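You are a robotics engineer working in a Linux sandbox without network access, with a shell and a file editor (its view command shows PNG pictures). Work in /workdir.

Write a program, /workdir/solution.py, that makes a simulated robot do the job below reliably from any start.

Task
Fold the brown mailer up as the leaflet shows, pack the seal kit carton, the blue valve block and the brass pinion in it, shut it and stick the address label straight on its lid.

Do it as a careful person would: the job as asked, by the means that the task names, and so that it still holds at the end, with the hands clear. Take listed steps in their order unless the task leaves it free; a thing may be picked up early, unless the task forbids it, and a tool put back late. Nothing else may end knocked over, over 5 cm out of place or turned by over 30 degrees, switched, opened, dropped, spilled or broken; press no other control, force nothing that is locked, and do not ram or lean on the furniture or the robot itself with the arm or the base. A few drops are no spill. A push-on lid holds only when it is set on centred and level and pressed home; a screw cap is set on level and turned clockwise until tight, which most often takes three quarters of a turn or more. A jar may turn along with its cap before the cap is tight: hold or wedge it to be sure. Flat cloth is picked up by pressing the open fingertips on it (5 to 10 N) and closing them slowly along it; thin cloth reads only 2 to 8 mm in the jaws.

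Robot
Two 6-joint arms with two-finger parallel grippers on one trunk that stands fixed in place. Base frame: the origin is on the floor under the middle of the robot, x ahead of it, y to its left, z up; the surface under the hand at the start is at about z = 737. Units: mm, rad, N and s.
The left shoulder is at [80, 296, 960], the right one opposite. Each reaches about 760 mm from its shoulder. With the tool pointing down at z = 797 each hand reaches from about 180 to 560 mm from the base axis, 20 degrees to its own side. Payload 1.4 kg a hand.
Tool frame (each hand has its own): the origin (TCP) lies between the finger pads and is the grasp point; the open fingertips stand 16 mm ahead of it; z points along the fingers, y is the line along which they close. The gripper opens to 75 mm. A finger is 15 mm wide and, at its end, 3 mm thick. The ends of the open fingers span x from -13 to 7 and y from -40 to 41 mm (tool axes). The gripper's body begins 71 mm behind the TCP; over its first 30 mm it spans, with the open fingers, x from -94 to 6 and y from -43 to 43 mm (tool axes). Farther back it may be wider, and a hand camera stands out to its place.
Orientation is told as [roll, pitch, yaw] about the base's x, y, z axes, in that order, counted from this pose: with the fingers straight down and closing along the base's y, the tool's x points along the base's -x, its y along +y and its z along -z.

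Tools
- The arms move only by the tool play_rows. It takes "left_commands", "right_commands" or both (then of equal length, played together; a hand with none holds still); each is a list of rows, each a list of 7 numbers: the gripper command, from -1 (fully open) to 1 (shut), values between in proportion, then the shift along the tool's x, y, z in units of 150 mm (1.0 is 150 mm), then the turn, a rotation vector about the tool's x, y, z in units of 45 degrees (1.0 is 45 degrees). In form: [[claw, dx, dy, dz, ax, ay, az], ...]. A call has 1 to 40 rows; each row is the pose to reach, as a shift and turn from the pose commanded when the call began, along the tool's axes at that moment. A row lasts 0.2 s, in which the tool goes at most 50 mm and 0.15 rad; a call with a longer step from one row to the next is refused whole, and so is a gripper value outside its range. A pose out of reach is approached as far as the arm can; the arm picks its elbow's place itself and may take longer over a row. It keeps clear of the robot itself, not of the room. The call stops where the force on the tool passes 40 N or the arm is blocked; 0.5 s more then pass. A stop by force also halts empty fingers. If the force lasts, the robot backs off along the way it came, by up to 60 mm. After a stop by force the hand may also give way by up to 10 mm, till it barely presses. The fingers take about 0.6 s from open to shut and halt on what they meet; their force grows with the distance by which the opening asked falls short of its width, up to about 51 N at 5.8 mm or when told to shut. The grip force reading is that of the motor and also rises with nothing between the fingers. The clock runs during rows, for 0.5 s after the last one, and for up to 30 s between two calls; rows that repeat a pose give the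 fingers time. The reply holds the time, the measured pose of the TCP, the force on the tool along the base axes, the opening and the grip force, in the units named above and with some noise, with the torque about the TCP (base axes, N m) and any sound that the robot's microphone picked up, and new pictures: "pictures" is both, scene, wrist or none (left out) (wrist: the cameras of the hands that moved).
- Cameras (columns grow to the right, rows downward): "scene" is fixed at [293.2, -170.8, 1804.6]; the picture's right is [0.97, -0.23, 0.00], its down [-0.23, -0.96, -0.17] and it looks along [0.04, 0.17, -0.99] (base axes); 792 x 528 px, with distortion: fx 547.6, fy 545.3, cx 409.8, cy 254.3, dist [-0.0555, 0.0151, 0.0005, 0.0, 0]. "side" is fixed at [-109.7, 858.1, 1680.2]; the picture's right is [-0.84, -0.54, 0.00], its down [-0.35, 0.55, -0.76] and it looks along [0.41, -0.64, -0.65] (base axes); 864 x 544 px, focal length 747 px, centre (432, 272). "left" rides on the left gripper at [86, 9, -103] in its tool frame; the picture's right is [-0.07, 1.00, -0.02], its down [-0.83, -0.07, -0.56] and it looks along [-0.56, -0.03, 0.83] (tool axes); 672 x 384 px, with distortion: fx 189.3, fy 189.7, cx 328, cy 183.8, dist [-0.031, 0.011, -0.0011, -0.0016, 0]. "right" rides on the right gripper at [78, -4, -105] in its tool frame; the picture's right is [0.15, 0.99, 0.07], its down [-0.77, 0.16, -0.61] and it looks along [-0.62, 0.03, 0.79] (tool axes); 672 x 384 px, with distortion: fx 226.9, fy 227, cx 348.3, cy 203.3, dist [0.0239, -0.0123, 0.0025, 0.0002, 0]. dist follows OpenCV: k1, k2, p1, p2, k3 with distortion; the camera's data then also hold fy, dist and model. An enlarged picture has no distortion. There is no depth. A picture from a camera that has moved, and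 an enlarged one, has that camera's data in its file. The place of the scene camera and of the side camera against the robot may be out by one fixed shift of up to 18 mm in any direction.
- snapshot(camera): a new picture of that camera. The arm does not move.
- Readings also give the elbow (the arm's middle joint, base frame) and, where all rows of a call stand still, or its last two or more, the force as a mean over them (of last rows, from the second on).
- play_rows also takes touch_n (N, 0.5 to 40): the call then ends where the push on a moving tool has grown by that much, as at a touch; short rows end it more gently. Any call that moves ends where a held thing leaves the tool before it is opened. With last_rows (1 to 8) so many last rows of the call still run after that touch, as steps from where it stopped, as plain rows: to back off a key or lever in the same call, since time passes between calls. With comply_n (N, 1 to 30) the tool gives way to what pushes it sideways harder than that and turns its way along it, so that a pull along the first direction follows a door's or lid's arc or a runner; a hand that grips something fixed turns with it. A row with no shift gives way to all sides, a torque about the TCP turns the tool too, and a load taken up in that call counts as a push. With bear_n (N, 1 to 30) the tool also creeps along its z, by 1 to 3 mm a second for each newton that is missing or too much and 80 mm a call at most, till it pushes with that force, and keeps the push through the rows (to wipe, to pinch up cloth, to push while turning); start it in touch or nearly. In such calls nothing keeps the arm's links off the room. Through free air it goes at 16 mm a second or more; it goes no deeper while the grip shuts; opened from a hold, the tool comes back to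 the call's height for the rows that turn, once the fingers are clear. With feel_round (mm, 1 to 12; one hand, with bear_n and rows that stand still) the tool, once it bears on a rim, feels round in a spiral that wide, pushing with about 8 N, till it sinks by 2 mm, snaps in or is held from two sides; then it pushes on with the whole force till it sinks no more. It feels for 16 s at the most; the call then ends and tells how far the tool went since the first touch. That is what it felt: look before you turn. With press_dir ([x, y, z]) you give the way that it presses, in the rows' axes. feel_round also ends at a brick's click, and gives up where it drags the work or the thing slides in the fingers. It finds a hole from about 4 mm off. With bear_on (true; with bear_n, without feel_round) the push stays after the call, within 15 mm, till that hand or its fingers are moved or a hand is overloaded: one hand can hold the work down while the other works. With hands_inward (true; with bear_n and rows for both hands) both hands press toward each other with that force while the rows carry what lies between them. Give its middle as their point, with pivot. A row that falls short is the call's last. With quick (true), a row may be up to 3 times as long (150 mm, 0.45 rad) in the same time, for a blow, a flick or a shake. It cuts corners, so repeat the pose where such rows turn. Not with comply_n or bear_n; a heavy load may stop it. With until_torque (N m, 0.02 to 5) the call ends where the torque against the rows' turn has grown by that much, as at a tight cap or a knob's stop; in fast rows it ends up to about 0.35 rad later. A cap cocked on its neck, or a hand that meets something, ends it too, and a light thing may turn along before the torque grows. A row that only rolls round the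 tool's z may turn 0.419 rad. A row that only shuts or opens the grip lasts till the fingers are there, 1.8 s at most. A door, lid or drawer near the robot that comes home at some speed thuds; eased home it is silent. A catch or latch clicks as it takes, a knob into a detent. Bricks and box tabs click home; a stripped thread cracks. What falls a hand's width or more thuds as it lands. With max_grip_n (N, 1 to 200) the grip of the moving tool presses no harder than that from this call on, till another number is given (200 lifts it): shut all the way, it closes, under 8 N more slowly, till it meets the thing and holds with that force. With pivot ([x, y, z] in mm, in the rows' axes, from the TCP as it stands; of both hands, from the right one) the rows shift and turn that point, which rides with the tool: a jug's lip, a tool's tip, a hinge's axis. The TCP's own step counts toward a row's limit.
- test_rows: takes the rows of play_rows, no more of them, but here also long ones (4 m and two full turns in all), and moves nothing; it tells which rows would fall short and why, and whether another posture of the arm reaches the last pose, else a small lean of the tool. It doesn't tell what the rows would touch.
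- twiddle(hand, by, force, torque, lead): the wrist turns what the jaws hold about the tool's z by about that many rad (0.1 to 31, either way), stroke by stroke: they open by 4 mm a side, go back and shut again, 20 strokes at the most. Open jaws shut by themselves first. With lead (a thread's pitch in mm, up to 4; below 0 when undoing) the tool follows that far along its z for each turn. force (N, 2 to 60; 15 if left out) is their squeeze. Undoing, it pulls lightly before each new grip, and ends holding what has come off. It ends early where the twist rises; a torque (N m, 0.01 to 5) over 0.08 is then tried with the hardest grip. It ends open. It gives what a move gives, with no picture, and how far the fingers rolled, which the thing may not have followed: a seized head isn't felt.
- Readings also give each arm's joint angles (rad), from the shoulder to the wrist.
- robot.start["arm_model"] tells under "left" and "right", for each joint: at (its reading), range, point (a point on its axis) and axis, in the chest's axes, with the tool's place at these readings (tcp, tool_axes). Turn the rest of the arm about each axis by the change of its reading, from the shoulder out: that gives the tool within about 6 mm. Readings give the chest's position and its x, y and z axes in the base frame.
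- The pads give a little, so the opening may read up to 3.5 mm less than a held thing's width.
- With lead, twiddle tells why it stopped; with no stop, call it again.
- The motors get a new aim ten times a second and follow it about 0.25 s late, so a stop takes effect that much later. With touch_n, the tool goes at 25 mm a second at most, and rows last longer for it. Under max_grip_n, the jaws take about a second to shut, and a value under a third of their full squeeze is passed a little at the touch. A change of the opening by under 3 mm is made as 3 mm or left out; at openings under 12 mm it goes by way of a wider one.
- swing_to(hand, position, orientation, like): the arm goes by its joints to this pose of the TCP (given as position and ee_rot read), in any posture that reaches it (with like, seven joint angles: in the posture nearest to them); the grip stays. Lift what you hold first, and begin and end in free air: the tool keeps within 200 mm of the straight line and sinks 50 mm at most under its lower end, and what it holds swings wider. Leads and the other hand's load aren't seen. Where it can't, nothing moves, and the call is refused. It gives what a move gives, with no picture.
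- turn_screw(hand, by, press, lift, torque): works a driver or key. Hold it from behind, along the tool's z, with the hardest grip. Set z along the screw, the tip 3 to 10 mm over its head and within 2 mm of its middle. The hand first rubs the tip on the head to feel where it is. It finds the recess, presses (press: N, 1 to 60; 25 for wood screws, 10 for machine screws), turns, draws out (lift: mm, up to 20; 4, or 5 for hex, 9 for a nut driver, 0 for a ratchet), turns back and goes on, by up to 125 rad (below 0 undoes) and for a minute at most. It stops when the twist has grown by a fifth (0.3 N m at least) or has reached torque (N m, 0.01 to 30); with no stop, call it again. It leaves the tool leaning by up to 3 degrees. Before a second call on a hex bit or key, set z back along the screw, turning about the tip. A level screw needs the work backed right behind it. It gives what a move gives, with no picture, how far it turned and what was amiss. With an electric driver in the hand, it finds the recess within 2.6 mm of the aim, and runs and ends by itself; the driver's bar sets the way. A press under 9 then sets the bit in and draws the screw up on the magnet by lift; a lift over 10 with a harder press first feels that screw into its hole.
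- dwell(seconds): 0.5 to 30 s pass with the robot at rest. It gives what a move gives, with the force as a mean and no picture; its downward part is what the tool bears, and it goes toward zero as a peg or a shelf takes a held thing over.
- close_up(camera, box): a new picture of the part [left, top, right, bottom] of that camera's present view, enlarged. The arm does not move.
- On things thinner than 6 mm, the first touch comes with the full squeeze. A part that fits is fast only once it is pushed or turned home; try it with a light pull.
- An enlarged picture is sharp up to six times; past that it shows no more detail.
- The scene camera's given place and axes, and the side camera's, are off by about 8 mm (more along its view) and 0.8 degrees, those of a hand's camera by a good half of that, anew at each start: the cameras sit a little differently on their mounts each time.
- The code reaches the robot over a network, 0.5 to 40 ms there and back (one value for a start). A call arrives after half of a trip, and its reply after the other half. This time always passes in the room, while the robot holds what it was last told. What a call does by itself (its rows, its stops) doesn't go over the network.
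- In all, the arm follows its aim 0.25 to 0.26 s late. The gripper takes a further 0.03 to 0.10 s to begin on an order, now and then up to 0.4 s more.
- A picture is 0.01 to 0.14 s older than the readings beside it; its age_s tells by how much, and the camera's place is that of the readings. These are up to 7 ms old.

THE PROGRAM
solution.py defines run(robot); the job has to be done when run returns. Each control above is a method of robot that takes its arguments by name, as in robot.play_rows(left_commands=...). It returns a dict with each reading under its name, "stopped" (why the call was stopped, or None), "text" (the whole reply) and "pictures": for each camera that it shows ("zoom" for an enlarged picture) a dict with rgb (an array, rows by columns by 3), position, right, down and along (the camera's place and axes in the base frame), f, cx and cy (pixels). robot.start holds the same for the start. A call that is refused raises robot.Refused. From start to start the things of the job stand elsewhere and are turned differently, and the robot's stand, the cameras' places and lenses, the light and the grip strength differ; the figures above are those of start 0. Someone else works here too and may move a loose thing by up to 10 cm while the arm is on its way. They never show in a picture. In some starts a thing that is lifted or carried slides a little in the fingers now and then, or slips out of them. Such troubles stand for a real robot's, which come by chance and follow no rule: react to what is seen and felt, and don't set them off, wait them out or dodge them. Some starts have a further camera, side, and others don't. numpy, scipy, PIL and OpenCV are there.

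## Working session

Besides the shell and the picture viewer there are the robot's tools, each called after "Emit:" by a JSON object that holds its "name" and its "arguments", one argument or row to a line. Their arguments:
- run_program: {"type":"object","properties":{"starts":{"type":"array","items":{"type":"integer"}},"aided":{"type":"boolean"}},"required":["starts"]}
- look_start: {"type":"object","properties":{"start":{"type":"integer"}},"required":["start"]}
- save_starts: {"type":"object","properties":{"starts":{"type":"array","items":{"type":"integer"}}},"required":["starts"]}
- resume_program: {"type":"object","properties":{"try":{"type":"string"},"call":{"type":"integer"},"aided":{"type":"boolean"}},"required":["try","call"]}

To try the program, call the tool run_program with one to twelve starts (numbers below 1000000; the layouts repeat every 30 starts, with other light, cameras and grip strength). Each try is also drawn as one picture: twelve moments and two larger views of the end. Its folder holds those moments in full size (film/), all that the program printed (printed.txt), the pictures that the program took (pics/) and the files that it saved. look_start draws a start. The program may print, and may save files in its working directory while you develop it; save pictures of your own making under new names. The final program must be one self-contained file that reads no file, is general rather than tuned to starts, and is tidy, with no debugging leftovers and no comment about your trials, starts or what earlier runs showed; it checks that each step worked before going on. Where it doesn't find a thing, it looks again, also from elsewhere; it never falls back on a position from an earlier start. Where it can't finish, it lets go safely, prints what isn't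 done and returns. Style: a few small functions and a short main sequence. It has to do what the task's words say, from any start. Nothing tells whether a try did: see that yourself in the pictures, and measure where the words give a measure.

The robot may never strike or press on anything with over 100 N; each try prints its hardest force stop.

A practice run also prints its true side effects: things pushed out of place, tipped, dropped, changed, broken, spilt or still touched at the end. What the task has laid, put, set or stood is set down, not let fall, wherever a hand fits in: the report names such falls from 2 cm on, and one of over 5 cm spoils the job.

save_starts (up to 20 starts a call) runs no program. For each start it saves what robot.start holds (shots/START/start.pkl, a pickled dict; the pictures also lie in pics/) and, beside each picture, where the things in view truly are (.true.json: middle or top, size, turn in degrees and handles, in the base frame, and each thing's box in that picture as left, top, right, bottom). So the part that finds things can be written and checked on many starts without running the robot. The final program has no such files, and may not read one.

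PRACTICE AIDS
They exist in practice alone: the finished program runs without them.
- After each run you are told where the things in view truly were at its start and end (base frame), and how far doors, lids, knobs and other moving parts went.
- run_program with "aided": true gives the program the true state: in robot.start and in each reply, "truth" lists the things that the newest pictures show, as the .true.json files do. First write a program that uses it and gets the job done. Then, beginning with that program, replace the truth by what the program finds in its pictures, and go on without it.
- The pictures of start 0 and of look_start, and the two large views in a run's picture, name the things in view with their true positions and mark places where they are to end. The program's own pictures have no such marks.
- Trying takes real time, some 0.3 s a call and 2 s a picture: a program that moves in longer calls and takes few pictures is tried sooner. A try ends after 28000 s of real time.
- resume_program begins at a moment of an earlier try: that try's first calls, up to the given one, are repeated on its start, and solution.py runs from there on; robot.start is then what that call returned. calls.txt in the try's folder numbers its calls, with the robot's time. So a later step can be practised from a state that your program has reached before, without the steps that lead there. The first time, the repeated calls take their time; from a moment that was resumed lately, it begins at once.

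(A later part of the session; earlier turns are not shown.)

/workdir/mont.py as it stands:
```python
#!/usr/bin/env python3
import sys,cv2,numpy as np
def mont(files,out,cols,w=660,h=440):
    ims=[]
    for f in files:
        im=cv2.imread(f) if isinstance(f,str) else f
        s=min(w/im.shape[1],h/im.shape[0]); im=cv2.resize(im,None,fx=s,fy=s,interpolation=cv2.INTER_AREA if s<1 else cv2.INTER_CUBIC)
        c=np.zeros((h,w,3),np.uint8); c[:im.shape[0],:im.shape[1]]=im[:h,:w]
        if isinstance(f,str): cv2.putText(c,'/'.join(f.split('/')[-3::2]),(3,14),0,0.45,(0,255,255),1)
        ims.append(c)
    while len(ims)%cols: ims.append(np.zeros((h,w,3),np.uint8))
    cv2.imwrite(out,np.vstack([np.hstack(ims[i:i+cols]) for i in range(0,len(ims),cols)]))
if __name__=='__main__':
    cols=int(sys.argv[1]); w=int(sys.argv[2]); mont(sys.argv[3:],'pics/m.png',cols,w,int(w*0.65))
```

Emit:
{"name": "resume_program", "arguments": {
  "try": "runs/128_start356",
  "call": 412,
  "aided": true
}}

```text
start 356: the program ran to its end; ended at 758 s after 30 calls; force stops 0; side effects: none; picture: runs/137_start356/film.png
truly, at the start (base frame, mm): brown mailer middle [433.0, -78.0, 737.0], turned -120.0 degrees; seal kit carton middle [518.0, 272.0, 743.0], turned -140.0 degrees; brown mailer inside top [436.0, -80.0, 738.0], turned -120.0 degrees; blue valve block middle [701.0, 46.0, 743.0], turned -153.0 degrees; brass pinion middle [405.0, 202.0, 744.0], turned -98.0 degrees; address label middle [463.0, -495.0, 810.0], turned -114.0 degrees; brown mailer right outer wall middle [361.0, -204.0, 737.0], turned to -0.0 degrees (shut 90.0, open 0.0); brown mailer right wall top middle [341.0, -238.0, 737.0], turned to 0.0 degrees (shut 90.0, open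 0.0); brown mailer right inner wall middle [321.0, -272.0, 737.0], turned to 0.0 degrees (shut 90.0, open 0.0); brown mailer right front ear middle [277.0, -144.0, 737.0], turned to -0.0 degrees (shut 90.0, open 0.0); brown mailer right back ear middle [454.0, -246.0, 737.0], turned to 0.0 degrees (shut 90.0, open 0.0); brown mailer left front ear middle [412.0, 90.0, 737.0], turned to -0.0 degrees (shut 90.0, open 0.0); brown mailer front wall middle [344.0, -27.0, 737.0], turned to 0.0 degrees (shut 90.0, open 0.0); brown mailer back wall middle [522.0, -129.0, 737.0], turned to -0.0 degrees (shut 90.0, open 0.0); brown mailer right lid wing middle [549.0, -288.0, 737.0], turned to 0.0 degrees (shut 90.0, open 0.0); brown mailer left outer wall middle [505.0, 48.0, 737.0], turned to 0.0 degrees (shut 90.0, open 0.0)
truly, at the end (base frame, mm): brown mailer middle [420.0, 4.0, 737.0], turned -90.0 degrees; seal kit carton middle [422.0, -41.0, 746.0], turned -179.0 degrees; brown mailer inside top [424.0, 4.0, 738.0], turned -90.0 degrees; blue valve block middle [431.0, 49.0, 746.0], turned 178.0 degrees; brass pinion middle [420.0, 14.0, 747.0], turned -121.0 degrees; address label middle [463.0, -495.0, 810.0], turned -114.0 degrees
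truly, parts that move: brown mailer right outer wall turns from 90 (shut) to 0 (open) degrees: -0 at the start, -0 to 89.7 on the way, 89.7 at the end; brown mailer right wall top turns from 90 (shut) to 0 (open) degrees: 0 at the start, 0 to 82.4 on the way, 82.4 at the end; brown mailer right inner wall turns from 90 (shut) to 0 (open) degrees: 0 at the start, 0 to 97 on the way, 97 at the end; brown mailer right front ear turns from 90 (shut) to 0 (open) degrees: -0 at the start, -0 to 89.6 on the way, 89.6 at the end; brown mailer right back ear turns from 90 (shut) to 0 (open) degrees: 0 at the start, 0 to 0 on the way, 0 at the end; brown mailer left front ear turns from 90 (shut) to 0 (open) degrees: -0 at the start, -0 to 89.6 on the way, 89.6 at the end; brown mailer front wall turns from 90 (shut) to 0 (open) degrees: 0 at the start, 0 to 89.3 on the way, 89.3 at the end; brown mailer back wall turns from 90 (shut) to 0 (open) degrees: -0 at the start, -0 to 89.8 on the way, 89.2 at the end
```

```bash
cd /workdir && cut -c1-170 runs/137_start356/log.txt; ./mont.py 2 500 $(ls runs/137_start356/pics/*zoom.png | sort -V | sed -n '3p;$p')
```

```text
== block call 457
  loc k1 1.00 [419.  -0.   0.] err [-0.   0.5  0.4] F=90 B=90 L=0
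[start] 722 l=(-4,252,27 e 0,0,0 w33 F0.0,0.0,0.0 N5) r=(-419,-541,225 e 0,0,0 w30 F0.0,0.0,0.0 N3) box=420,4,737,0,0 BW=90 FW=89 LBE=90 LFE=90 LIW=98 LOW=90 LWT=81 RBE=9
[over] 726 l=(-1,49,37 e 1,0,-2 w33 F0.3,0.1,-1.4 N2) block=2,48,32,179,20 RWT=82
  loc k2 0.94 [419.  -0.   0.] err [0.1 0.5 0.4] F=89 B=90 L=0
stowed False True 3489 5850
[block done] 734 l=(-419,540,221 e 0,0,3 w47 F0.5,0.2,1.9 N1) block=11,42,10,180,0
== pinion call 467
  loc k3 0.98 [419.  -0.  -0.] err [0.1 0.4 0.4] F=89 B=90 L=0
  pinion 0.52 n-1 [422. 402.] 24 err [2.6 0.2] -72
[grip] 743 l=(4,401,5 e -2,-1,-4 w35 F0.7,-0.1,-2.4 N2)
  loc k5 0.99 [419.  -0.   0.] err [0.1 0.5 0.4] F=89 B=91 L=0
[over] 750 l=(5,2,38 e -5,4,-3 w35 F-0.5,0.3,0.0 N1) pinion=4,7,42,-120,1 L=-4
NOTE 2 2 stopped in row 2 (left hand): the force on the tool changed by as much as was asked; the commanded pose now lies on the row's line, as far along as th
  loc k6 0.99 [419.  -0.  -0.] err [0.3 0.5 0.4] F=89 B=90 L=-2
stowed False True 5851 6851
  loc k7 0.97 [419.  -0.  -0.] err [0.4 0.5 0.4] F=90 B=90 L=-2
  stray 0
[pinion done] 758 l=(-418,541,221 e -1,-1,2 w49 F-0.2,-0.0,1.8 N2) r=(-419,-542,225 e -0,0,-0 w30 F-0.0,0.0,-0.0 N1) block=11,44,10,178,0 pinion=-0,10,12,-121,0 L=-2
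```

```bash
cd /workdir && ./mkfinal && grep -n -i -E "DEV|truth|open\(|pickle|base64|print\(" solution.py | cut -c1-160; cp solution.py old/solution_138_final.py; rm -rf old/src_138; cp -r src old/src_138; ls -d runs/*_start{384,385,387,388,389,390,394,395,396,397,398,399} 2>&1 | grep -v "No such" | head
```

```text
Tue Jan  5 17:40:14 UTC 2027
1730 lines; longest 174
1728:        print(f"Stopped: {trouble}. Not done: {', '.join(job)}.")
```

Emit:
{"name": "run_program", "arguments": {
  "starts": [384,385,387,388,389,390,394,395,396,397,398,399]
}}

```text
start 384: the program ran to its end; ended at 725 s after 458 calls; force stops 1, the hardest at 40 N; side effects: none; picture: runs/138_start384/film.png
truly, at the start (base frame, mm): brown mailer middle [428.0, 63.0, 742.0], turned -15.0 degrees; seal kit carton middle [248.0, 508.0, 749.0], turned 9.0 degrees; brown mailer inside top [429.0, 66.0, 743.0], turned -15.0 degrees; blue valve block middle [430.0, 522.0, 748.0], turned 170.0 degrees; brass pinion middle [283.0, 397.0, 748.0], turned 88.0 degrees; address label middle [339.0, -269.0, 815.0], turned -96.0 degrees; label feeder middle [374.0, -272.0, 778.0], turned -96.0 degrees; brown mailer front wall middle [401.0, -37.0, 742.0], turned to 0.0 degrees (shut 90.0, open 0.0); brown mailer left lid wing middle [362.0, 293.0, 742.0], turned to 0.0 degrees (shut 90.0, open 0.0); brown mailer right front ear middle [532.0, -71.0, 742.0], turned to -0.0 degrees (shut 90.0, open 0.0); brown mailer left front ear middle [271.0, 0.0, 742.0], turned to -0.0 degrees (shut 90.0, open 0.0)
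truly, at the end (base frame, mm): brown mailer middle [394.0, 62.0, 775.0], turned -97.0 degrees; seal kit carton middle [339.0, 513.0, 749.0], turned 37.0 degrees; brown mailer inside top [398.0, 62.0, 774.0], turned -97.0 degrees; blue valve block middle [430.0, 522.0, 748.0], turned 170.0 degrees; brass pinion middle [397.0, 432.0, 748.0], turned 140.0 degrees; address label middle [339.0, -269.0, 815.0], turned -96.0 degrees
truly, parts that move: brown mailer front wall turns from 90 (shut) to 0 (open) degrees: 0 at the start, 0 to 150 on the way, 80.4 at the end; brown mailer left lid wing turns from 90 (shut) to 0 (open) degrees: 0 at the start, -0.8 to 14.9 on the way, 14.4 at the end; brown mailer right front ear turns from 90 (shut) to 0 (open) degrees: -0 at the start, -40.6 to 158.5 on the way, 76.7 at the end; brown mailer left front ear turns from 90 (shut) to 0 (open) degrees: -0 at the start, -40.7 to 158.1 on the way, 88.4 at the end; brown mailer back wall turns from 90 (shut) to 0 (open) degrees: -0 at the start, -0 to 88.3 on the way, 37.7 at the end; brown mailer lid turns from 90 (shut) to 0 (open) degrees: 0 at the start, 0 to 0 on the way, -0 at the end; brown mailer left back ear turns from 90 (shut) to 0 (open) degrees: 0 at the start, 0 to 155.8 on the way, 89.4 at the end; brown mailer left outer wall turns from 90 (shut) to 0 (open) degrees: 0 at the start, -5.6 to 90.1 on the way, 48 at the end
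Stopped: the mailer is not to be seen as it should be. Not done: roll the left wall, roll the right wall, pack the carton, pack the block, pack the pinion, shut the lid, stick the label on, rub the label down, check the label.

start 385: the program ran to its end; ended at 818 s after 512 calls; force stops 0; side effects: none; picture: runs/138_start385/film.png
truly, at the start (base frame, mm): brown mailer middle [455.0, 52.0, 743.0], turned -53.0 degrees; seal kit carton middle [393.0, 482.0, 750.0], turned 174.0 degrees; brown mailer inside top [458.0, 55.0, 744.0], turned -53.0 degrees; blue valve block middle [523.0, 347.0, 749.0], turned -155.0 degrees; brass pinion middle [238.0, 346.0, 749.0], turned -28.0 degrees; address label middle [424.0, -456.0, 816.0], turned -89.0 degrees; brown mailer left inner wall middle [320.0, 231.0, 743.0], turned to 0.0 degrees (shut 90.0, open 0.0); brown mailer left wall top middle [343.0, 200.0, 743.0], turned to 0.0 degrees (shut 90.0, open 0.0); brown mailer left outer wall middle [367.0, 168.0, 743.0], turned to 0.0 degrees (shut 90.0, open 0.0); brown mailer front wall middle [373.0, -10.0, 743.0], turned to 0.0 degrees (shut 90.0, open 0.0); brown mailer left front ear middle [292.0, 99.0, 743.0], turned to -0.0 degrees (shut 90.0, open 0.0); brown mailer left back ear middle [454.0, 221.0, 743.0], turned to 0.0 degrees (shut 90.0, open 0.0); brown mailer right front ear middle [455.0, -117.0, 743.0], turned to -0.0 degrees (shut 90.0, open 0.0); brown mailer left lid wing middle [543.0, 275.0, 743.0], turned to 0.0 degrees (shut 90.0, open 0.0); brown mailer back wall middle [537.0, 114.0, 743.0], turned to -0.0 degrees (shut 90.0, open 0.0); brown mailer right outer wall middle [542.0, -63.0, 743.0], turned to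 -0.0 degrees (shut 90.0, open 0.0)
truly, at the end (base frame, mm): brown mailer middle [421.0, 25.0, 743.0], turned -74.0 degrees; seal kit carton middle [431.0, -19.0, 753.0], turned -164.0 degrees; brown mailer inside top [425.0, 26.0, 744.0], turned -74.0 degrees; blue valve block middle [406.0, 74.0, 752.0], turned -165.0 degrees; brass pinion middle [419.0, 32.0, 752.0], turned -63.0 degrees; address label middle [427.0, 4.0, 815.0], turned -74.0 degrees
truly, parts that move: brown mailer left inner wall turns from 90 (shut) to 0 (open) degrees: 0 at the start, -1 to 101.5 on the way, 97.1 at the end; brown mailer left wall top turns from 90 (shut) to 0 (open) degrees: 0 at the start, -1.3 to 98.1 on the way, 82.3 at the end; brown mailer left outer wall turns from 90 (shut) to 0 (open) degrees: 0 at the start, -5.8 to 90.3 on the way, 89.7 at the end; brown mailer front wall turns from 90 (shut) to 0 (open) degrees: 0 at the start, 0 to 149.8 on the way, 89.4 at the end; brown mailer left front ear turns from 90 (shut) to 0 (open) degrees: -0 at the start, -39.7 to 159 on the way, 89.6 at the end; brown mailer left back ear turns from 90 (shut) to 0 (open) degrees: 0 at the start, 0 to 155.1 on the way, 89.6 at the end; brown mailer right front ear turns from 90 (shut) to 0 (open) degrees: -0 at the start, -39.8 to 157.1 on the way, 89.6 at the end; brown mailer left lid wing turns from 90 (shut) to 0 (open) degrees: 0 at the start, -0.9 to 172 on the way, 103.2 at the end

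start 387: the program ran to its end; ended at 838 s after 517 calls; force stops 0; side effects: none; picture: runs/138_start387/film.png
truly, at the start (base frame, mm): brown mailer middle [357.0, -125.0, 750.0], turned -108.0 degrees; seal kit carton middle [558.0, 311.0, 756.0], turned 155.0 degrees; brown mailer inside top [361.0, -127.0, 751.0], turned -108.0 degrees; blue valve block middle [375.0, 172.0, 757.0], turned -75.0 degrees; brass pinion middle [493.0, 224.0, 757.0], turned 25.0 degrees; address label middle [273.0, -517.0, 823.0], turned -86.0 degrees; brown mailer front wall middle [259.0, -93.0, 750.0], turned to 0.0 degrees (shut 90.0, open 0.0); brown mailer right front ear middle [218.0, -221.0, 750.0], turned to -0.0 degrees (shut 90.0, open 0.0); brown mailer right outer wall middle [311.0, -263.0, 750.0], turned to -0.0 degrees (shut 90.0, open 0.0); brown mailer left front ear middle [303.0, 35.0, 750.0], turned to -0.0 degrees (shut 90.0, open 0.0); brown mailer right wall top middle [298.0, -301.0, 750.0], turned to 0.0 degrees (shut 90.0, open 0.0); brown mailer back wall middle [455.0, -158.0, 750.0], turned to -0.0 degrees (shut 90.0, open 0.0); brown mailer left inner wall middle [428.0, 87.0, 750.0], turned to 0.0 degrees (shut 90.0, open 0.0); brown mailer left wall top middle [415.0, 50.0, 750.0], turned to 0.0 degrees (shut 90.0, open 0.0); brown mailer right back ear middle [411.0, -286.0, 750.0], turned to 0.0 degrees (shut 90.0, open 0.0); brown mailer left outer wall middle [403.0, 12.0, 750.0], turned to 0.0 degrees (shut 90.0, open 0.0)
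truly, at the end (base frame, mm): brown mailer middle [435.0, -27.0, 750.0], turned -74.0 degrees; seal kit carton middle [447.0, -71.0, 759.0], turned -165.0 degrees; brown mailer inside top [439.0, -26.0, 751.0], turned -74.0 degrees; blue valve block middle [419.0, 22.0, 760.0], turned 16.0 degrees; brass pinion middle [424.0, -13.0, 760.0], turned 40.0 degrees; address label middle [439.0, -48.0, 822.0], turned -74.0 degrees; label feeder middle [308.0, -515.0, 786.0], turned -86.0 degrees
truly, parts that move: brown mailer front wall turns from 90 (shut) to 0 (open) degrees: 0 at the start, 0 to 149.3 on the way, 89.4 at the end; brown mailer right front ear turns from 90 (shut) to 0 (open) degrees: -0 at the start, -37.7 to 157.2 on the way, 89.6 at the end; brown mailer right outer wall turns from 90 (shut) to 0 (open) degrees: -0 at the start, -6.3 to 90.3 on the way, 89.7 at the end; brown mailer left front ear turns from 90 (shut) to 0 (open) degrees: -0 at the start, -37.5 to 157.1 on the way, 89.6 at the end; brown mailer right wall top turns from 90 (shut) to 0 (open) degrees: 0 at the start, -1.4 to 99.9 on the way, 81.5 at the end; brown mailer back wall turns from 90 (shut) to 0 (open) degrees: -0 at the start, -0.1 to 91.1 on the way, 90.9 at the end; brown mailer left inner wall turns from 90 (shut) to 0 (open) degrees: 0 at the start, -0.6 to 110.3 on the way, 98.2 at the end; brown mailer left wall top turns from 90 (shut) to 0 (open) degrees: 0 at the start, -1.1 to 98.2 on the way, 81.2 at the end

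start 388: the program ran to its end; ended at 801 s after 495 calls; force stops 0; side effects: none; picture: runs/138_start388/film.png
truly, at the start (base frame, mm): brown mailer middle [322.0, -18.0, 736.0], turned -126.0 degrees; seal kit carton middle [498.0, 336.0, 742.0], turned 21.0 degrees; brown mailer inside top [325.0, -20.0, 737.0], turned -126.0 degrees; blue valve block middle [346.0, 431.0, 743.0], turned -49.0 degrees; brass pinion middle [396.0, 256.0, 742.0], turned 153.0 degrees; address label middle [338.0, -347.0, 809.0], turned -103.0 degrees; brown mailer right outer wall middle [237.0, -136.0, 736.0], turned to -0.0 degrees (shut 90.0, open 0.0); brown mailer front wall middle [238.0, 42.0, 736.0], turned to 0.0 degrees (shut 90.0, open 0.0); brown mailer right front ear middle [160.0, -68.0, 736.0], turned to -0.0 degrees (shut 90.0, open 0.0); brown mailer right wall top middle [214.0, -168.0, 736.0], turned to 0.0 degrees (shut 90.0, open 0.0); brown mailer back wall middle [406.0, -78.0, 736.0], turned to -0.0 degrees (shut 90.0, open 0.0); brown mailer right back ear middle [326.0, -187.0, 736.0], turned to 0.0 degrees (shut 90.0, open 0.0); brown mailer right inner wall middle [191.0, -200.0, 736.0], turned to 0.0 degrees (shut 90.0, open 0.0); brown mailer left front ear middle [318.0, 151.0, 736.0], turned to -0.0 degrees (shut 90.0, open 0.0); brown mailer left outer wall middle [406.0, 100.0, 736.0], turned to 0.0 degrees (shut 90.0, open 0.0); brown mailer left back ear middle [483.0, 33.0, 736.0], turned to 0.0 degrees (shut 90.0, open 0.0)
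truly, at the end (base frame, mm): brown mailer middle [455.0, 61.0, 736.0], turned -79.0 degrees; seal kit carton middle [460.0, 17.0, 745.0], turned 12.0 degrees; brown mailer inside top [459.0, 62.0, 737.0], turned -79.0 degrees; blue valve block middle [444.0, 111.0, 746.0], turned 11.0 degrees; brass pinion middle [445.0, 73.0, 745.0], turned 145.0 degrees; address label middle [461.0, 38.0, 808.0], turned -79.0 degrees
truly, parts that move: brown mailer right outer wall turns from 90 (shut) to 0 (open) degrees: -0 at the start, -6.7 to 90.3 on the way, 89.6 at the end; brown mailer front wall turns from 90 (shut) to 0 (open) degrees: 0 at the start, 0 to 149.4 on the way, 89.3 at the end; brown mailer right front ear turns from 90 (shut) to 0 (open) degrees: -0 at the start, -37.6 to 157.6 on the way, 89.6 at the end; brown mailer right wall top turns from 90 (shut) to 0 (open) degrees: 0 at the start, -1.4 to 99.8 on the way, 88.8 at the end; brown mailer back wall turns from 90 (shut) to 0 (open) degrees: -0 at the start, -0 to 91.1 on the way, 91 at the end; brown mailer right back ear turns from 90 (shut) to 0 (open) degrees: 0 at the start, 0 to 157.4 on the way, 89.6 at the end; brown mailer right inner wall turns from 90 (shut) to 0 (open) degrees: 0 at the start, -0.9 to 108.3 on the way, 90.6 at the end; brown mailer left front ear turns from 90 (shut) to 0 (open) degrees: -0 at the start, -37.7 to 157.7 on the way, 89.6 at the end

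start 389: the program ran to its end; ended at 818 s after 511 calls; force stops 0; side effects: none; picture: runs/138_start389/film.png
truly, at the start (base frame, mm): brown mailer middle [333.0, -107.0, 744.0], turned -100.0 degrees; seal kit carton middle [384.0, 313.0, 752.0], turned -161.0 degrees; brown mailer inside top [337.0, -107.0, 746.0], turned -100.0 degrees; blue valve block middle [525.0, 216.0, 751.0], turned 70.0 degrees; brass pinion middle [414.0, 175.0, 751.0], turned -143.0 degrees; address label middle [478.0, -460.0, 818.0], turned -129.0 degrees; brown mailer left inner wall middle [371.0, 114.0, 744.0], turned to 0.0 degrees (shut 90.0, open 0.0); brown mailer left wall top middle [364.0, 75.0, 744.0], turned to 0.0 degrees (shut 90.0, open 0.0); brown mailer left outer wall middle [357.0, 36.0, 744.0], turned to 0.0 degrees (shut 90.0, open 0.0); brown mailer left front ear middle [255.0, 44.0, 744.0], turned to -0.0 degrees (shut 90.0, open 0.0); brown mailer front wall middle [231.0, -89.0, 744.0], turned to 0.0 degrees (shut 90.0, open 0.0); brown mailer right outer wall middle [308.0, -250.0, 744.0], turned to 0.0 degrees (shut 90.0, open 0.0); brown mailer right front ear middle [210.0, -223.0, 744.0], turned to 0.0 degrees (shut 90.0, open 0.0); brown mailer left back ear middle [456.0, 9.0, 744.0], turned to 0.0 degrees (shut 90.0, open 0.0); brown mailer back wall middle [434.0, -124.0, 744.0], turned to -0.0 degrees (shut 90.0, open 0.0); brown mailer right wall top middle [301.0, -289.0, 744.0], turned to 0.0 degrees (shut 90.0, open 0.0)
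truly, at the end (base frame, mm): brown mailer middle [399.0, 24.0, 744.0], turned -90.0 degrees; seal kit carton middle [394.0, -21.0, 755.0], turned -180.0 degrees; brown mailer inside top [403.0, 24.0, 746.0], turned -90.0 degrees; blue valve block middle [396.0, 75.0, 754.0], turned -1.0 degrees; brass pinion middle [393.0, 39.0, 754.0], turned -176.0 degrees; address label middle [408.0, -1.0, 817.0], turned -90.0 degrees
truly, parts that move: brown mailer left inner wall turns from 90 (shut) to 0 (open) degrees: 0 at the start, -0.8 to 108.6 on the way, 97.6 at the end; brown mailer left wall top turns from 90 (shut) to 0 (open) degrees: 0 at the start, -1.1 to 98.5 on the way, 81.8 at the end; brown mailer left outer wall turns from 90 (shut) to 0 (open) degrees: 0 at the start, -5.2 to 90 on the way, 89.7 at the end; brown mailer left front ear turns from 90 (shut) to 0 (open) degrees: -0 at the start, -42.8 to 158.9 on the way, 89.6 at the end; brown mailer front wall turns from 90 (shut) to 0 (open) degrees: 0 at the start, 0 to 150.7 on the way, 89.3 at the end; brown mailer right outer wall turns from 90 (shut) to 0 (open) degrees: 0 at the start, -6.8 to 90.3 on the way, 89.6 at the end; brown mailer right front ear turns from 90 (shut) to 0 (open) degrees: 0 at the start, -42.8 to 160.1 on the way, 89.6 at the end; brown mailer left back ear turns from 90 (shut) to 0 (open) degrees: 0 at the start, 0 to 157.3 on the way, 89.6 at the end

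start 390: the program ran to its end; ended at 779 s after 488 calls; force stops 0; side effects: none; picture: runs/138_start390/film.png
truly, at the start (base frame, mm): brown mailer middle [382.0, 15.0, 739.0], turned -96.0 degrees; seal kit carton middle [328.0, 345.0, 746.0], turned 45.0 degrees; brown mailer inside top [386.0, 15.0, 740.0], turned -96.0 degrees; blue valve block middle [481.0, 296.0, 745.0], turned -13.0 degrees; brass pinion middle [250.0, 260.0, 745.0], turned 61.0 degrees; address label middle [371.0, -345.0, 812.0], turned -84.0 degrees; brown mailer left inner wall middle [408.0, 238.0, 739.0], turned to 0.0 degrees (shut 90.0, open 0.0); label feeder middle [406.0, -342.0, 775.0], turned -84.0 degrees; brown mailer left wall top middle [403.0, 199.0, 739.0], turned to 0.0 degrees (shut 90.0, open 0.0); brown mailer left front ear middle [297.0, 161.0, 739.0], turned to -0.0 degrees (shut 90.0, open 0.0); brown mailer left outer wall middle [399.0, 160.0, 739.0], turned to 0.0 degrees (shut 90.0, open 0.0); brown mailer left back ear middle [499.0, 138.0, 739.0], turned to 0.0 degrees (shut 90.0, open 0.0); brown mailer right inner wall middle [357.0, -207.0, 739.0], turned to 0.0 degrees (shut 90.0, open 0.0); brown mailer right wall top middle [362.0, -168.0, 739.0], turned to 0.0 degrees (shut 90.0, open 0.0); brown mailer front wall middle [280.0, 27.0, 739.0], turned to 0.0 degrees (shut 90.0, open 0.0); brown mailer right outer wall middle [366.0, -129.0, 739.0], turned to -0.0 degrees (shut 90.0, open 0.0)
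truly, at the end (base frame, mm): brown mailer middle [420.0, 82.0, 739.0], turned -81.0 degrees; seal kit carton middle [428.0, 37.0, 749.0], turned 8.0 degrees; brown mailer inside top [424.0, 83.0, 740.0], turned -81.0 degrees; blue valve block middle [412.0, 129.0, 748.0], turned 9.0 degrees; brass pinion middle [415.0, 90.0, 748.0], turned 119.0 degrees; address label middle [426.0, 63.0, 811.0], turned -81.0 degrees
truly, parts that move: brown mailer left inner wall turns from 90 (shut) to 0 (open) degrees: 0 at the start, -1.1 to 110 on the way, 98 at the end; brown mailer left wall top turns from 90 (shut) to 0 (open) degrees: 0 at the start, -1.8 to 98.7 on the way, 81.3 at the end; brown mailer left front ear turns from 90 (shut) to 0 (open) degrees: -0 at the start, -30.5 to 157 on the way, 89.6 at the end; brown mailer left outer wall turns from 90 (shut) to 0 (open) degrees: 0 at the start, -6.9 to 90.3 on the way, 89.7 at the end; brown mailer left back ear turns from 90 (shut) to 0 (open) degrees: 0 at the start, 0 to 160.4 on the way, 89.6 at the end; brown mailer right inner wall turns from 90 (shut) to 0 (open) degrees: 0 at the start, -1.1 to 109.2 on the way, 95.3 at the end; brown mailer right wall top turns from 90 (shut) to 0 (open) degrees: 0 at the start, -1.7 to 99.1 on the way, 84.2 at the end; brown mailer front wall turns from 90 (shut) to 0 (open) degrees: 0 at the start, 0 to 147.9 on the way, 89.3 at the end

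start 394: the program ran to its end; ended at 796 s after 498 calls; force stops 0; side effects: none; picture: runs/138_start394/film.png
truly, at the start (base frame, mm): brown mailer middle [427.0, -112.0, 750.0], turned -112.0 degrees; seal kit carton middle [512.0, 262.0, 757.0], turned 62.0 degrees; brown mailer inside top [430.0, -114.0, 751.0], turned -112.0 degrees; blue valve block middle [604.0, 243.0, 756.0], turned -136.0 degrees; brass pinion middle [399.0, 267.0, 757.0], turned 166.0 degrees; address label middle [542.0, -454.0, 823.0], turned -140.0 degrees; brown mailer right front ear middle [281.0, -198.0, 750.0], turned to -0.0 degrees (shut 90.0, open 0.0); brown mailer front wall middle [332.0, -73.0, 750.0], turned to 0.0 degrees (shut 90.0, open 0.0); brown mailer right outer wall middle [371.0, -246.0, 750.0], turned to -0.0 degrees (shut 90.0, open 0.0); brown mailer right wall top middle [356.0, -283.0, 750.0], turned to 0.0 degrees (shut 90.0, open 0.0); brown mailer right inner wall middle [341.0, -320.0, 750.0], turned to 0.0 degrees (shut 90.0, open 0.0); brown mailer left front ear middle [384.0, 51.0, 750.0], turned to -0.0 degrees (shut 90.0, open 0.0); brown mailer right back ear middle [469.0, -276.0, 750.0], turned to 0.0 degrees (shut 90.0, open 0.0); brown mailer back wall middle [522.0, -152.0, 750.0], turned to -0.0 degrees (shut 90.0, open 0.0); brown mailer left outer wall middle [482.0, 22.0, 750.0], turned to 0.0 degrees (shut 90.0, open 0.0); brown mailer left wall top middle [497.0, 58.0, 750.0], turned to 0.0 degrees (shut 90.0, open 0.0)
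truly, at the end (base frame, mm): brown mailer middle [408.0, -3.0, 750.0], turned -82.0 degrees; seal kit carton middle [414.0, -45.0, 760.0], turned 8.0 degrees; brown mailer inside top [412.0, -2.0, 751.0], turned -82.0 degrees; blue valve block middle [401.0, 48.0, 759.0], turned -172.0 degrees; brass pinion middle [405.0, 11.0, 760.0], turned 96.0 degrees; address label middle [411.0, -23.0, 822.0], turned -82.0 degrees
truly, parts that move: brown mailer right front ear turns from 90 (shut) to 0 (open) degrees: -0 at the start, -34.7 to 158.6 on the way, 89.6 at the end; brown mailer front wall turns from 90 (shut) to 0 (open) degrees: 0 at the start, 0 to 148.6 on the way, 89.3 at the end; brown mailer right outer wall turns from 90 (shut) to 0 (open) degrees: -0 at the start, -6.9 to 90.3 on the way, 89.7 at the end; brown mailer right wall top turns from 90 (shut) to 0 (open) degrees: 0 at the start, -1.5 to 99.7 on the way, 84.7 at the end; brown mailer right inner wall turns from 90 (shut) to 0 (open) degrees: 0 at the start, -1 to 109.4 on the way, 94.7 at the end; brown mailer left front ear turns from 90 (shut) to 0 (open) degrees: -0 at the start, -34.8 to 158.3 on the way, 89.6 at the end; brown mailer right back ear turns from 90 (shut) to 0 (open) degrees: 0 at the start, 0 to 157.1 on the way, 89.6 at the end; brown mailer back wall turns from 90 (shut) to 0 (open) degrees: -0 at the start, -0 to 91.1 on the way, 91 at the end

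start 395: the program ran to its end; ended at 842 s after 521 calls; force stops 0; side effects: none; picture: runs/138_start395/film.png
truly, at the start (base frame, mm): brown mailer middle [429.0, -20.0, 751.0], turned -115.0 degrees; seal kit carton middle [594.0, 392.0, 758.0], turned 84.0 degrees; brown mailer inside top [432.0, -22.0, 752.0], turned -115.0 degrees; blue valve block middle [403.0, 329.0, 757.0], turned -179.0 degrees; brass pinion middle [459.0, 436.0, 758.0], turned 16.0 degrees; address label middle [471.0, -389.0, 824.0], turned -78.0 degrees; brown mailer right front ear middle [280.0, -101.0, 751.0], turned to -0.0 degrees (shut 90.0, open 0.0); brown mailer left front ear middle [392.0, 145.0, 751.0], turned to -0.0 degrees (shut 90.0, open 0.0); brown mailer front wall middle [335.0, 22.0, 751.0], turned to 0.0 degrees (shut 90.0, open 0.0); brown mailer right outer wall middle [368.0, -152.0, 751.0], turned to 0.0 degrees (shut 90.0, open 0.0); brown mailer right wall top middle [351.0, -188.0, 751.0], turned to 0.0 degrees (shut 90.0, open 0.0); brown mailer left wall top middle [506.0, 148.0, 751.0], turned to 0.0 degrees (shut 90.0, open 0.0); brown mailer left outer wall middle [489.0, 111.0, 751.0], turned to 0.0 degrees (shut 90.0, open 0.0); brown mailer right inner wall middle [335.0, -224.0, 751.0], turned to 0.0 degrees (shut 90.0, open 0.0); brown mailer left inner wall middle [522.0, 183.0, 751.0], turned to 0.0 degrees (shut 90.0, open 0.0); brown mailer right back ear middle [465.0, -186.0, 751.0], turned to 0.0 degrees (shut 90.0, open 0.0)
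truly, at the end (base frame, mm): brown mailer middle [432.0, 39.0, 751.0], turned -74.0 degrees; seal kit carton middle [441.0, -4.0, 761.0], turned 15.0 degrees; brown mailer inside top [436.0, 40.0, 752.0], turned -74.0 degrees; blue valve block middle [419.0, 90.0, 760.0], turned -165.0 degrees; brass pinion middle [414.0, 54.0, 761.0], turned -45.0 degrees; address label middle [438.0, 18.0, 824.0], turned -74.0 degrees
truly, parts that move: brown mailer right front ear turns from 90 (shut) to 0 (open) degrees: -0 at the start, -27.9 to 156.7 on the way, 89.6 at the end; brown mailer left front ear turns from 90 (shut) to 0 (open) degrees: -0 at the start, -28.1 to 158.3 on the way, 89.6 at the end; brown mailer front wall turns from 90 (shut) to 0 (open) degrees: 0 at the start, 0 to 147.6 on the way, 89.3 at the end; brown mailer right outer wall turns from 90 (shut) to 0 (open) degrees: 0 at the start, -6.7 to 90.3 on the way, 89.7 at the end; brown mailer right wall top turns from 90 (shut) to 0 (open) degrees: 0 at the start, -1.4 to 99.7 on the way, 80.4 at the end; brown mailer left wall top turns from 90 (shut) to 0 (open) degrees: 0 at the start, -1 to 99.2 on the way, 82.2 at the end; brown mailer left outer wall turns from 90 (shut) to 0 (open) degrees: 0 at the start, -5.1 to 90.3 on the way, 89.7 at the end; brown mailer right inner wall turns from 90 (shut) to 0 (open) degrees: 0 at the start, -0.9 to 109.1 on the way, 98.9 at the end

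start 396: the program ran to its end; ended at 829 s after 525 calls; force stops 0; side effects: none; picture: runs/138_start396/film.png
truly, at the start (base frame, mm): brown mailer middle [317.0, 80.0, 739.0], turned -114.0 degrees; seal kit carton middle [449.0, 458.0, 746.0], turned 51.0 degrees; brown mailer inside top [321.0, 78.0, 741.0], turned -114.0 degrees; blue valve block middle [573.0, 240.0, 746.0], turned 172.0 degrees; brass pinion middle [368.0, 377.0, 746.0], turned -91.0 degrees; address label middle [247.0, -403.0, 813.0], turned -108.0 degrees; brown mailer right outer wall middle [258.0, -52.0, 739.0], turned to -0.0 degrees (shut 90.0, open 0.0); brown mailer right wall top middle [241.0, -89.0, 739.0], turned to 0.0 degrees (shut 90.0, open 0.0); brown mailer right inner wall middle [225.0, -124.0, 739.0], turned to 0.0 degrees (shut 90.0, open 0.0); brown mailer right back ear middle [354.0, -85.0, 739.0], turned to 0.0 degrees (shut 90.0, open 0.0); brown mailer right front ear middle [169.0, -1.0, 739.0], turned to -0.0 degrees (shut 90.0, open 0.0); brown mailer left front ear middle [280.0, 245.0, 739.0], turned to -0.0 degrees (shut 90.0, open 0.0); brown mailer back wall middle [411.0, 38.0, 739.0], turned to -0.0 degrees (shut 90.0, open 0.0); brown mailer front wall middle [224.0, 122.0, 739.0], turned to 0.0 degrees (shut 90.0, open 0.0); brown mailer left outer wall middle [377.0, 212.0, 739.0], turned to 0.0 degrees (shut 90.0, open 0.0); brown mailer left wall top middle [393.0, 248.0, 739.0], turned to 0.0 degrees (shut 90.0, open 0.0)
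truly, at the end (base frame, mm): brown mailer middle [425.0, 6.0, 739.0], turned -84.0 degrees; seal kit carton middle [429.0, -36.0, 749.0], turned 6.0 degrees; blue valve block middle [418.0, 57.0, 749.0], turned -174.0 degrees; brass pinion middle [419.0, 16.0, 749.0], turned -136.0 degrees; address label middle [428.0, -14.0, 812.0], turned -85.0 degrees; label feeder middle [314.0, -414.0, 775.0], turned -127.0 degrees
truly, parts that move: brown mailer right outer wall turns from 90 (shut) to 0 (open) degrees: -0 at the start, -6.9 to 90.3 on the way, 89.7 at the end; brown mailer right wall top turns from 90 (shut) to 0 (open) degrees: 0 at the start, -1.5 to 99.8 on the way, 80.8 at the end; brown mailer right inner wall turns from 90 (shut) to 0 (open) degrees: 0 at the start, -1 to 105.3 on the way, 98.5 at the end; brown mailer right back ear turns from 90 (shut) to 0 (open) degrees: 0 at the start, 0 to 156.3 on the way, 89.6 at the end; brown mailer right front ear turns from 90 (shut) to 0 (open) degrees: -0 at the start, -47.7 to 157.3 on the way, 89.6 at the end; brown mailer left front ear turns from 90 (shut) to 0 (open) degrees: -0 at the start, -47.7 to 157.8 on the way, 89.6 at the end; brown mailer back wall turns from 90 (shut) to 0 (open) degrees: -0 at the start, -0 to 91.1 on the way, 91 at the end; brown mailer front wall turns from 90 (shut) to 0 (open) degrees: 0 at the start, 0 to 151.9 on the way, 89.3 at the end

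start 397: the program ran to its end; ended at 857 s after 518 calls; force stops 0; side effects: none; picture: runs/138_start397/film.png
truly, at the start (base frame, mm): brown mailer middle [370.0, -35.0, 734.0], turned -100.0 degrees; seal kit carton middle [682.0, 190.0, 741.0], turned -86.0 degrees; brown mailer inside top [374.0, -36.0, 736.0], turned -100.0 degrees; blue valve block middle [361.0, 331.0, 740.0], turned 4.0 degrees; brass pinion middle [291.0, 307.0, 741.0], turned 102.0 degrees; address label middle [365.0, -475.0, 808.0], turned -114.0 degrees; brown mailer right outer wall middle [345.0, -178.0, 734.0], turned to -0.0 degrees (shut 90.0, open 0.0); brown mailer right front ear middle [246.0, -151.0, 734.0], turned to -0.0 degrees (shut 90.0, open 0.0); brown mailer right wall top middle [338.0, -217.0, 734.0], turned to 0.0 degrees (shut 90.0, open 0.0); brown mailer front wall middle [269.0, -18.0, 734.0], turned to 0.0 degrees (shut 90.0, open 0.0); brown mailer right inner wall middle [331.0, -256.0, 734.0], turned to 0.0 degrees (shut 90.0, open 0.0); brown mailer right back ear middle [447.0, -186.0, 734.0], turned to 0.0 degrees (shut 90.0, open 0.0); brown mailer left front ear middle [293.0, 115.0, 734.0], turned to -0.0 degrees (shut 90.0, open 0.0); brown mailer back wall middle [471.0, -53.0, 734.0], turned to -0.0 degrees (shut 90.0, open 0.0); brown mailer left wall top middle [402.0, 147.0, 734.0], turned to 0.0 degrees (shut 90.0, open 0.0); brown mailer left outer wall middle [395.0, 107.0, 734.0], turned to 0.0 degrees (shut 90.0, open 0.0)
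truly, at the end (base frame, mm): brown mailer middle [417.0, -17.0, 734.0], turned -94.0 degrees; seal kit carton middle [413.0, -62.0, 744.0], turned -5.0 degrees; brown mailer inside top [421.0, -18.0, 736.0], turned -94.0 degrees; blue valve block middle [420.0, 35.0, 743.0], turned -5.0 degrees; brass pinion middle [412.0, -1.0, 744.0], turned -28.0 degrees; address label middle [418.0, -39.0, 807.0], turned -95.0 degrees; label feeder middle [397.0, -490.0, 770.0], turned -114.0 degrees
truly, parts that move: brown mailer right outer wall turns from 90 (shut) to 0 (open) degrees: -0 at the start, -5.9 to 90.3 on the way, 89.7 at the end; brown mailer right front ear turns from 90 (shut) to 0 (open) degrees: -0 at the start, -34.6 to 160.1 on the way, 89.6 at the end; brown mailer right wall top turns from 90 (shut) to 0 (open) degrees: 0 at the start, -1.1 to 99.7 on the way, 81.6 at the end; brown mailer front wall turns from 90 (shut) to 0 (open) degrees: 0 at the start, 0 to 148.8 on the way, 89.3 at the end; brown mailer right inner wall turns from 90 (shut) to 0 (open) degrees: 0 at the start, -0.7 to 104 on the way, 97.7 at the end; brown mailer right back ear turns from 90 (shut) to 0 (open) degrees: 0 at the start, 0 to 156.7 on the way, 89.6 at the end; brown mailer left front ear turns from 90 (shut) to 0 (open) degrees: -0 at the start, -34.7 to 158.5 on the way, 89.6 at the end; brown mailer back wall turns from 90 (shut) to 0 (open) degrees: -0 at the start, -0.1 to 91.1 on the way, 90.9 at the end

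start 398: the program ran to its end; ended at 827 s after 502 calls; force stops 0; side effects: none; picture: runs/138_start398/film.png
truly, at the start (base frame, mm): brown mailer middle [347.0, 216.0, 741.0], turned -86.0 degrees; seal kit carton middle [601.0, 447.0, 747.0], turned 86.0 degrees; brown mailer inside top [351.0, 216.0, 742.0], turned -86.0 degrees; blue valve block middle [457.0, 568.0, 747.0], turned -110.0 degrees; brass pinion middle [258.0, 573.0, 747.0], turned 55.0 degrees; address label middle [633.0, -50.0, 814.0], turned -107.0 degrees; brown mailer right front ear middle [255.0, 73.0, 741.0], turned to -0.0 degrees (shut 90.0, open 0.0); brown mailer right outer wall middle [357.0, 71.0, 741.0], turned to -0.0 degrees (shut 90.0, open 0.0); brown mailer right wall top middle [360.0, 31.0, 741.0], turned to 0.0 degrees (shut 90.0, open 0.0); brown mailer right inner wall middle [363.0, -8.0, 741.0], turned to 0.0 degrees (shut 90.0, open 0.0); brown mailer front wall middle [244.0, 208.0, 741.0], turned to 0.0 degrees (shut 90.0, open 0.0); brown mailer left outer wall middle [336.0, 360.0, 741.0], turned to 0.0 degrees (shut 90.0, open 0.0); brown mailer left wall top middle [333.0, 400.0, 741.0], turned to 0.0 degrees (shut 90.0, open 0.0); brown mailer left front ear middle [235.0, 343.0, 741.0], turned to -0.0 degrees (shut 90.0, open 0.0); brown mailer left inner wall middle [330.0, 439.0, 741.0], turned to 0.0 degrees (shut 90.0, open 0.0); brown mailer right back ear middle [458.0, 88.0, 741.0], turned to 0.0 degrees (shut 90.0, open 0.0)
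truly, at the end (base frame, mm): brown mailer middle [426.0, 9.0, 741.0], turned -86.0 degrees; seal kit carton middle [430.0, -36.0, 750.0], turned 4.0 degrees; brown mailer inside top [430.0, 9.0, 742.0], turned -86.0 degrees; blue valve block middle [419.0, 57.0, 750.0], turned -177.0 degrees; brass pinion middle [423.0, 16.0, 750.0], turned -11.0 degrees; address label middle [429.0, -12.0, 814.0], turned -86.0 degrees
truly, parts that move: brown mailer right front ear turns from 90 (shut) to 0 (open) degrees: -0 at the start, -27 to 156.6 on the way, 89.6 at the end; brown mailer right outer wall turns from 90 (shut) to 0 (open) degrees: -0 at the start, -7.4 to 90.3 on the way, 89.7 at the end; brown mailer right wall top turns from 90 (shut) to 0 (open) degrees: 0 at the start, -1.6 to 99.8 on the way, 81.1 at the end; brown mailer right inner wall turns from 90 (shut) to 0 (open) degrees: 0 at the start, -1.1 to 109.1 on the way, 98.3 at the end; brown mailer front wall turns from 90 (shut) to 0 (open) degrees: 0 at the start, 0 to 146.2 on the way, 89.3 at the end; brown mailer left outer wall turns from 90 (shut) to 0 (open) degrees: 0 at the start, -6 to 90.3 on the way, 89.6 at the end; brown mailer left wall top turns from 90 (shut) to 0 (open) degrees: 0 at the start, -1.4 to 95 on the way, 87.8 at the end; brown mailer left front ear turns from 90 (shut) to 0 (open) degrees: -0 at the start, -26.7 to 157.7 on the way, 89.6 at the end

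start 399: the program ran to its end; ended at 777 s after 479 calls; force stops 0; side effects: none; picture: runs/138_start399/film.png
truly, at the start (base frame, mm): brown mailer middle [391.0, 168.0, 736.0], turned -84.0 degrees; seal kit carton middle [582.0, 532.0, 742.0], turned 62.0 degrees; brown mailer inside top [395.0, 168.0, 737.0], turned -84.0 degrees; blue valve block middle [465.0, 682.0, 742.0], turned -157.0 degrees; brass pinion middle [289.0, 579.0, 742.0], turned 176.0 degrees; address label middle [687.0, -192.0, 809.0], turned -45.0 degrees; brown mailer right front ear middle [304.0, 23.0, 736.0], turned to -0.0 degrees (shut 90.0, open 0.0); brown mailer left front ear middle [276.0, 292.0, 736.0], turned to -0.0 degrees (shut 90.0, open 0.0); brown mailer left inner wall middle [368.0, 391.0, 736.0], turned to 0.0 degrees (shut 90.0, open 0.0); brown mailer left wall top middle [372.0, 352.0, 736.0], turned to 0.0 degrees (shut 90.0, open 0.0); brown mailer right outer wall middle [406.0, 24.0, 736.0], turned to -0.0 degrees (shut 90.0, open 0.0); brown mailer left outer wall middle [376.0, 312.0, 736.0], turned to 0.0 degrees (shut 90.0, open 0.0); brown mailer right wall top middle [410.0, -16.0, 736.0], turned to 0.0 degrees (shut 90.0, open 0.0); brown mailer front wall middle [289.0, 157.0, 736.0], turned to 0.0 degrees (shut 90.0, open 0.0); brown mailer right inner wall middle [414.0, -55.0, 736.0], turned to 0.0 degrees (shut 90.0, open 0.0); brown mailer left back ear middle [478.0, 313.0, 736.0], turned to 0.0 degrees (shut 90.0, open 0.0)
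truly, at the end (base frame, mm): brown mailer middle [454.0, -24.0, 736.0], turned -81.0 degrees; seal kit carton middle [462.0, -70.0, 745.0], turned 8.0 degrees; blue valve block middle [449.0, 31.0, 745.0], turned -174.0 degrees; brass pinion middle [434.0, -9.0, 745.0], turned 134.0 degrees; address label middle [457.0, -44.0, 808.0], turned -81.0 degrees
truly, parts that move: brown mailer right front ear turns from 90 (shut) to 0 (open) degrees: -0 at the start, -29.1 to 157.5 on the way, 89.6 at the end; brown mailer left front ear turns from 90 (shut) to 0 (open) degrees: -0 at the start, -29.5 to 159.1 on the way, 89.6 at the end; brown mailer left inner wall turns from 90 (shut) to 0 (open) degrees: 0 at the start, -1 to 105.2 on the way, 96.6 at the end; brown mailer left wall top turns from 90 (shut) to 0 (open) degrees: 0 at the start, -1.7 to 98.8 on the way, 82.8 at the end; brown mailer right outer wall turns from 90 (shut) to 0 (open) degrees: -0 at the start, -7.7 to 90.3 on the way, 89.7 at the end; brown mailer left outer wall turns from 90 (shut) to 0 (open) degrees: 0 at the start, -6.7 to 90.3 on the way, 89.7 at the end; brown mailer right wall top turns from 90 (shut) to 0 (open) degrees: 0 at the start, -1.8 to 99.8 on the way, 80.5 at the end; brown mailer front wall turns from 90 (shut) to 0 (open) degrees: 0 at the start, 0 to 147.6 on the way, 89.3 at the end
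```

```bash
cd /workdir && wc -c runs/138_*/printed.txt | head -12; ./mont.py 4 380 $(for d in runs/138_*; do ls $d/pics/*zoom.png | sort -V | tail -n 1; done); cp pics/m.png pics/ends138.png; cmp solution.py runs/138_start399/solution.py && echo same; python3 - <<'E'
for d in ('runs/138_start384','runs/138_start385'):
    L=[l.split() for l in open(d+'/calls.txt') if l[0].isdigit()]
    t=[float(l[1]) for l in L]; k=''.join({'play_rows':'p','close_up':'c','snapshot':'s','swing_to':'w'}.get(l[3],'?') for l in L)
    if '384' in d: print(' '.join((f'[{j+1}]' if j%10==0 else '')+f'{k[j]}{t[j]-t[j-1]:.1f}' for j in range(370,len(k))))
E
ls runs/138_start384/pics/*.png | sort -V | tail -n 32 | xargs -n1 basename | tr '\n' ' '
```

```text
227 runs/138_start384/printed.txt
  0 runs/138_start385/printed.txt
  0 runs/138_start387/printed.txt
  0 runs/138_start388/printed.txt
  0 runs/138_start389/printed.txt
  0 runs/138_start390/printed.txt
  0 runs/138_start394/printed.txt
  0 runs/138_start395/printed.txt
  0 runs/138_start396/printed.txt
  0 runs/138_start397/printed.txt
  0 runs/138_start398/printed.txt
  0 runs/138_start399/printed.txt
same
[371]p0.9 p1.5 p0.9 p0.9 p1.2 p7.4 p5.6 c0.0 c0.2 w1.3 [381]p0.9 p2.3 w1.4 p1.1 p2.1 p0.9 p1.6 p0.9 p0.9 p0.9 [391]p0.9 p0.8 p5.3 p5.1 c0.0 c0.2 w1.4 p1.1 p2.5 w1.4 [401]p1.1 p1.9 p1.1 p1.5 p1.0 p0.9 p0.9 p0.9 p0.7 p5.4 [411]p5.3 c0.0 c0.2 w1.5 p0.9 p3.1 p2.5 w1.4 p0.7 p3.5 [421]p2.3 p3.8 p2.3 p0.7 w1.1 p1.2 p2.1 p0.9 p1.7 p0.9 [431]p5.2 p1.1 p1.3 p1.3 p1.1 p1.7 p0.9 p1.4 p1.0 p1.0 [441]p0.9 p2.5 p1.1 p2.5 p1.1 w2.1 w2.4 c0.0 s0.2 c0.7 [451]s0.1 c0.7 c0.2 s0.1 c0.7 s0.1 c0.8
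301_right.png 305_right.png 308_zoom.png 309_scene.png 310_scene.png 311_scene.png 312_zoom.png 329_zoom.png 330_zoom.png 349_zoom.png 372_zoom.png 373_zoom.png 374_zoom.png 382_zoom.png 397_zoom.png 398_zoom.png 413_zoom.png 414_zoom.png 431_zoom.png 432_zoom.png 449_zoom.png 450_zoom.png 487_zoom.png 488_scene.png 489_zoom.png 490_scene.png 491_zoom.png 492_zoom.png 493_scene.png 494_zoom.png 495_scene.png 496_zoom.png 
```

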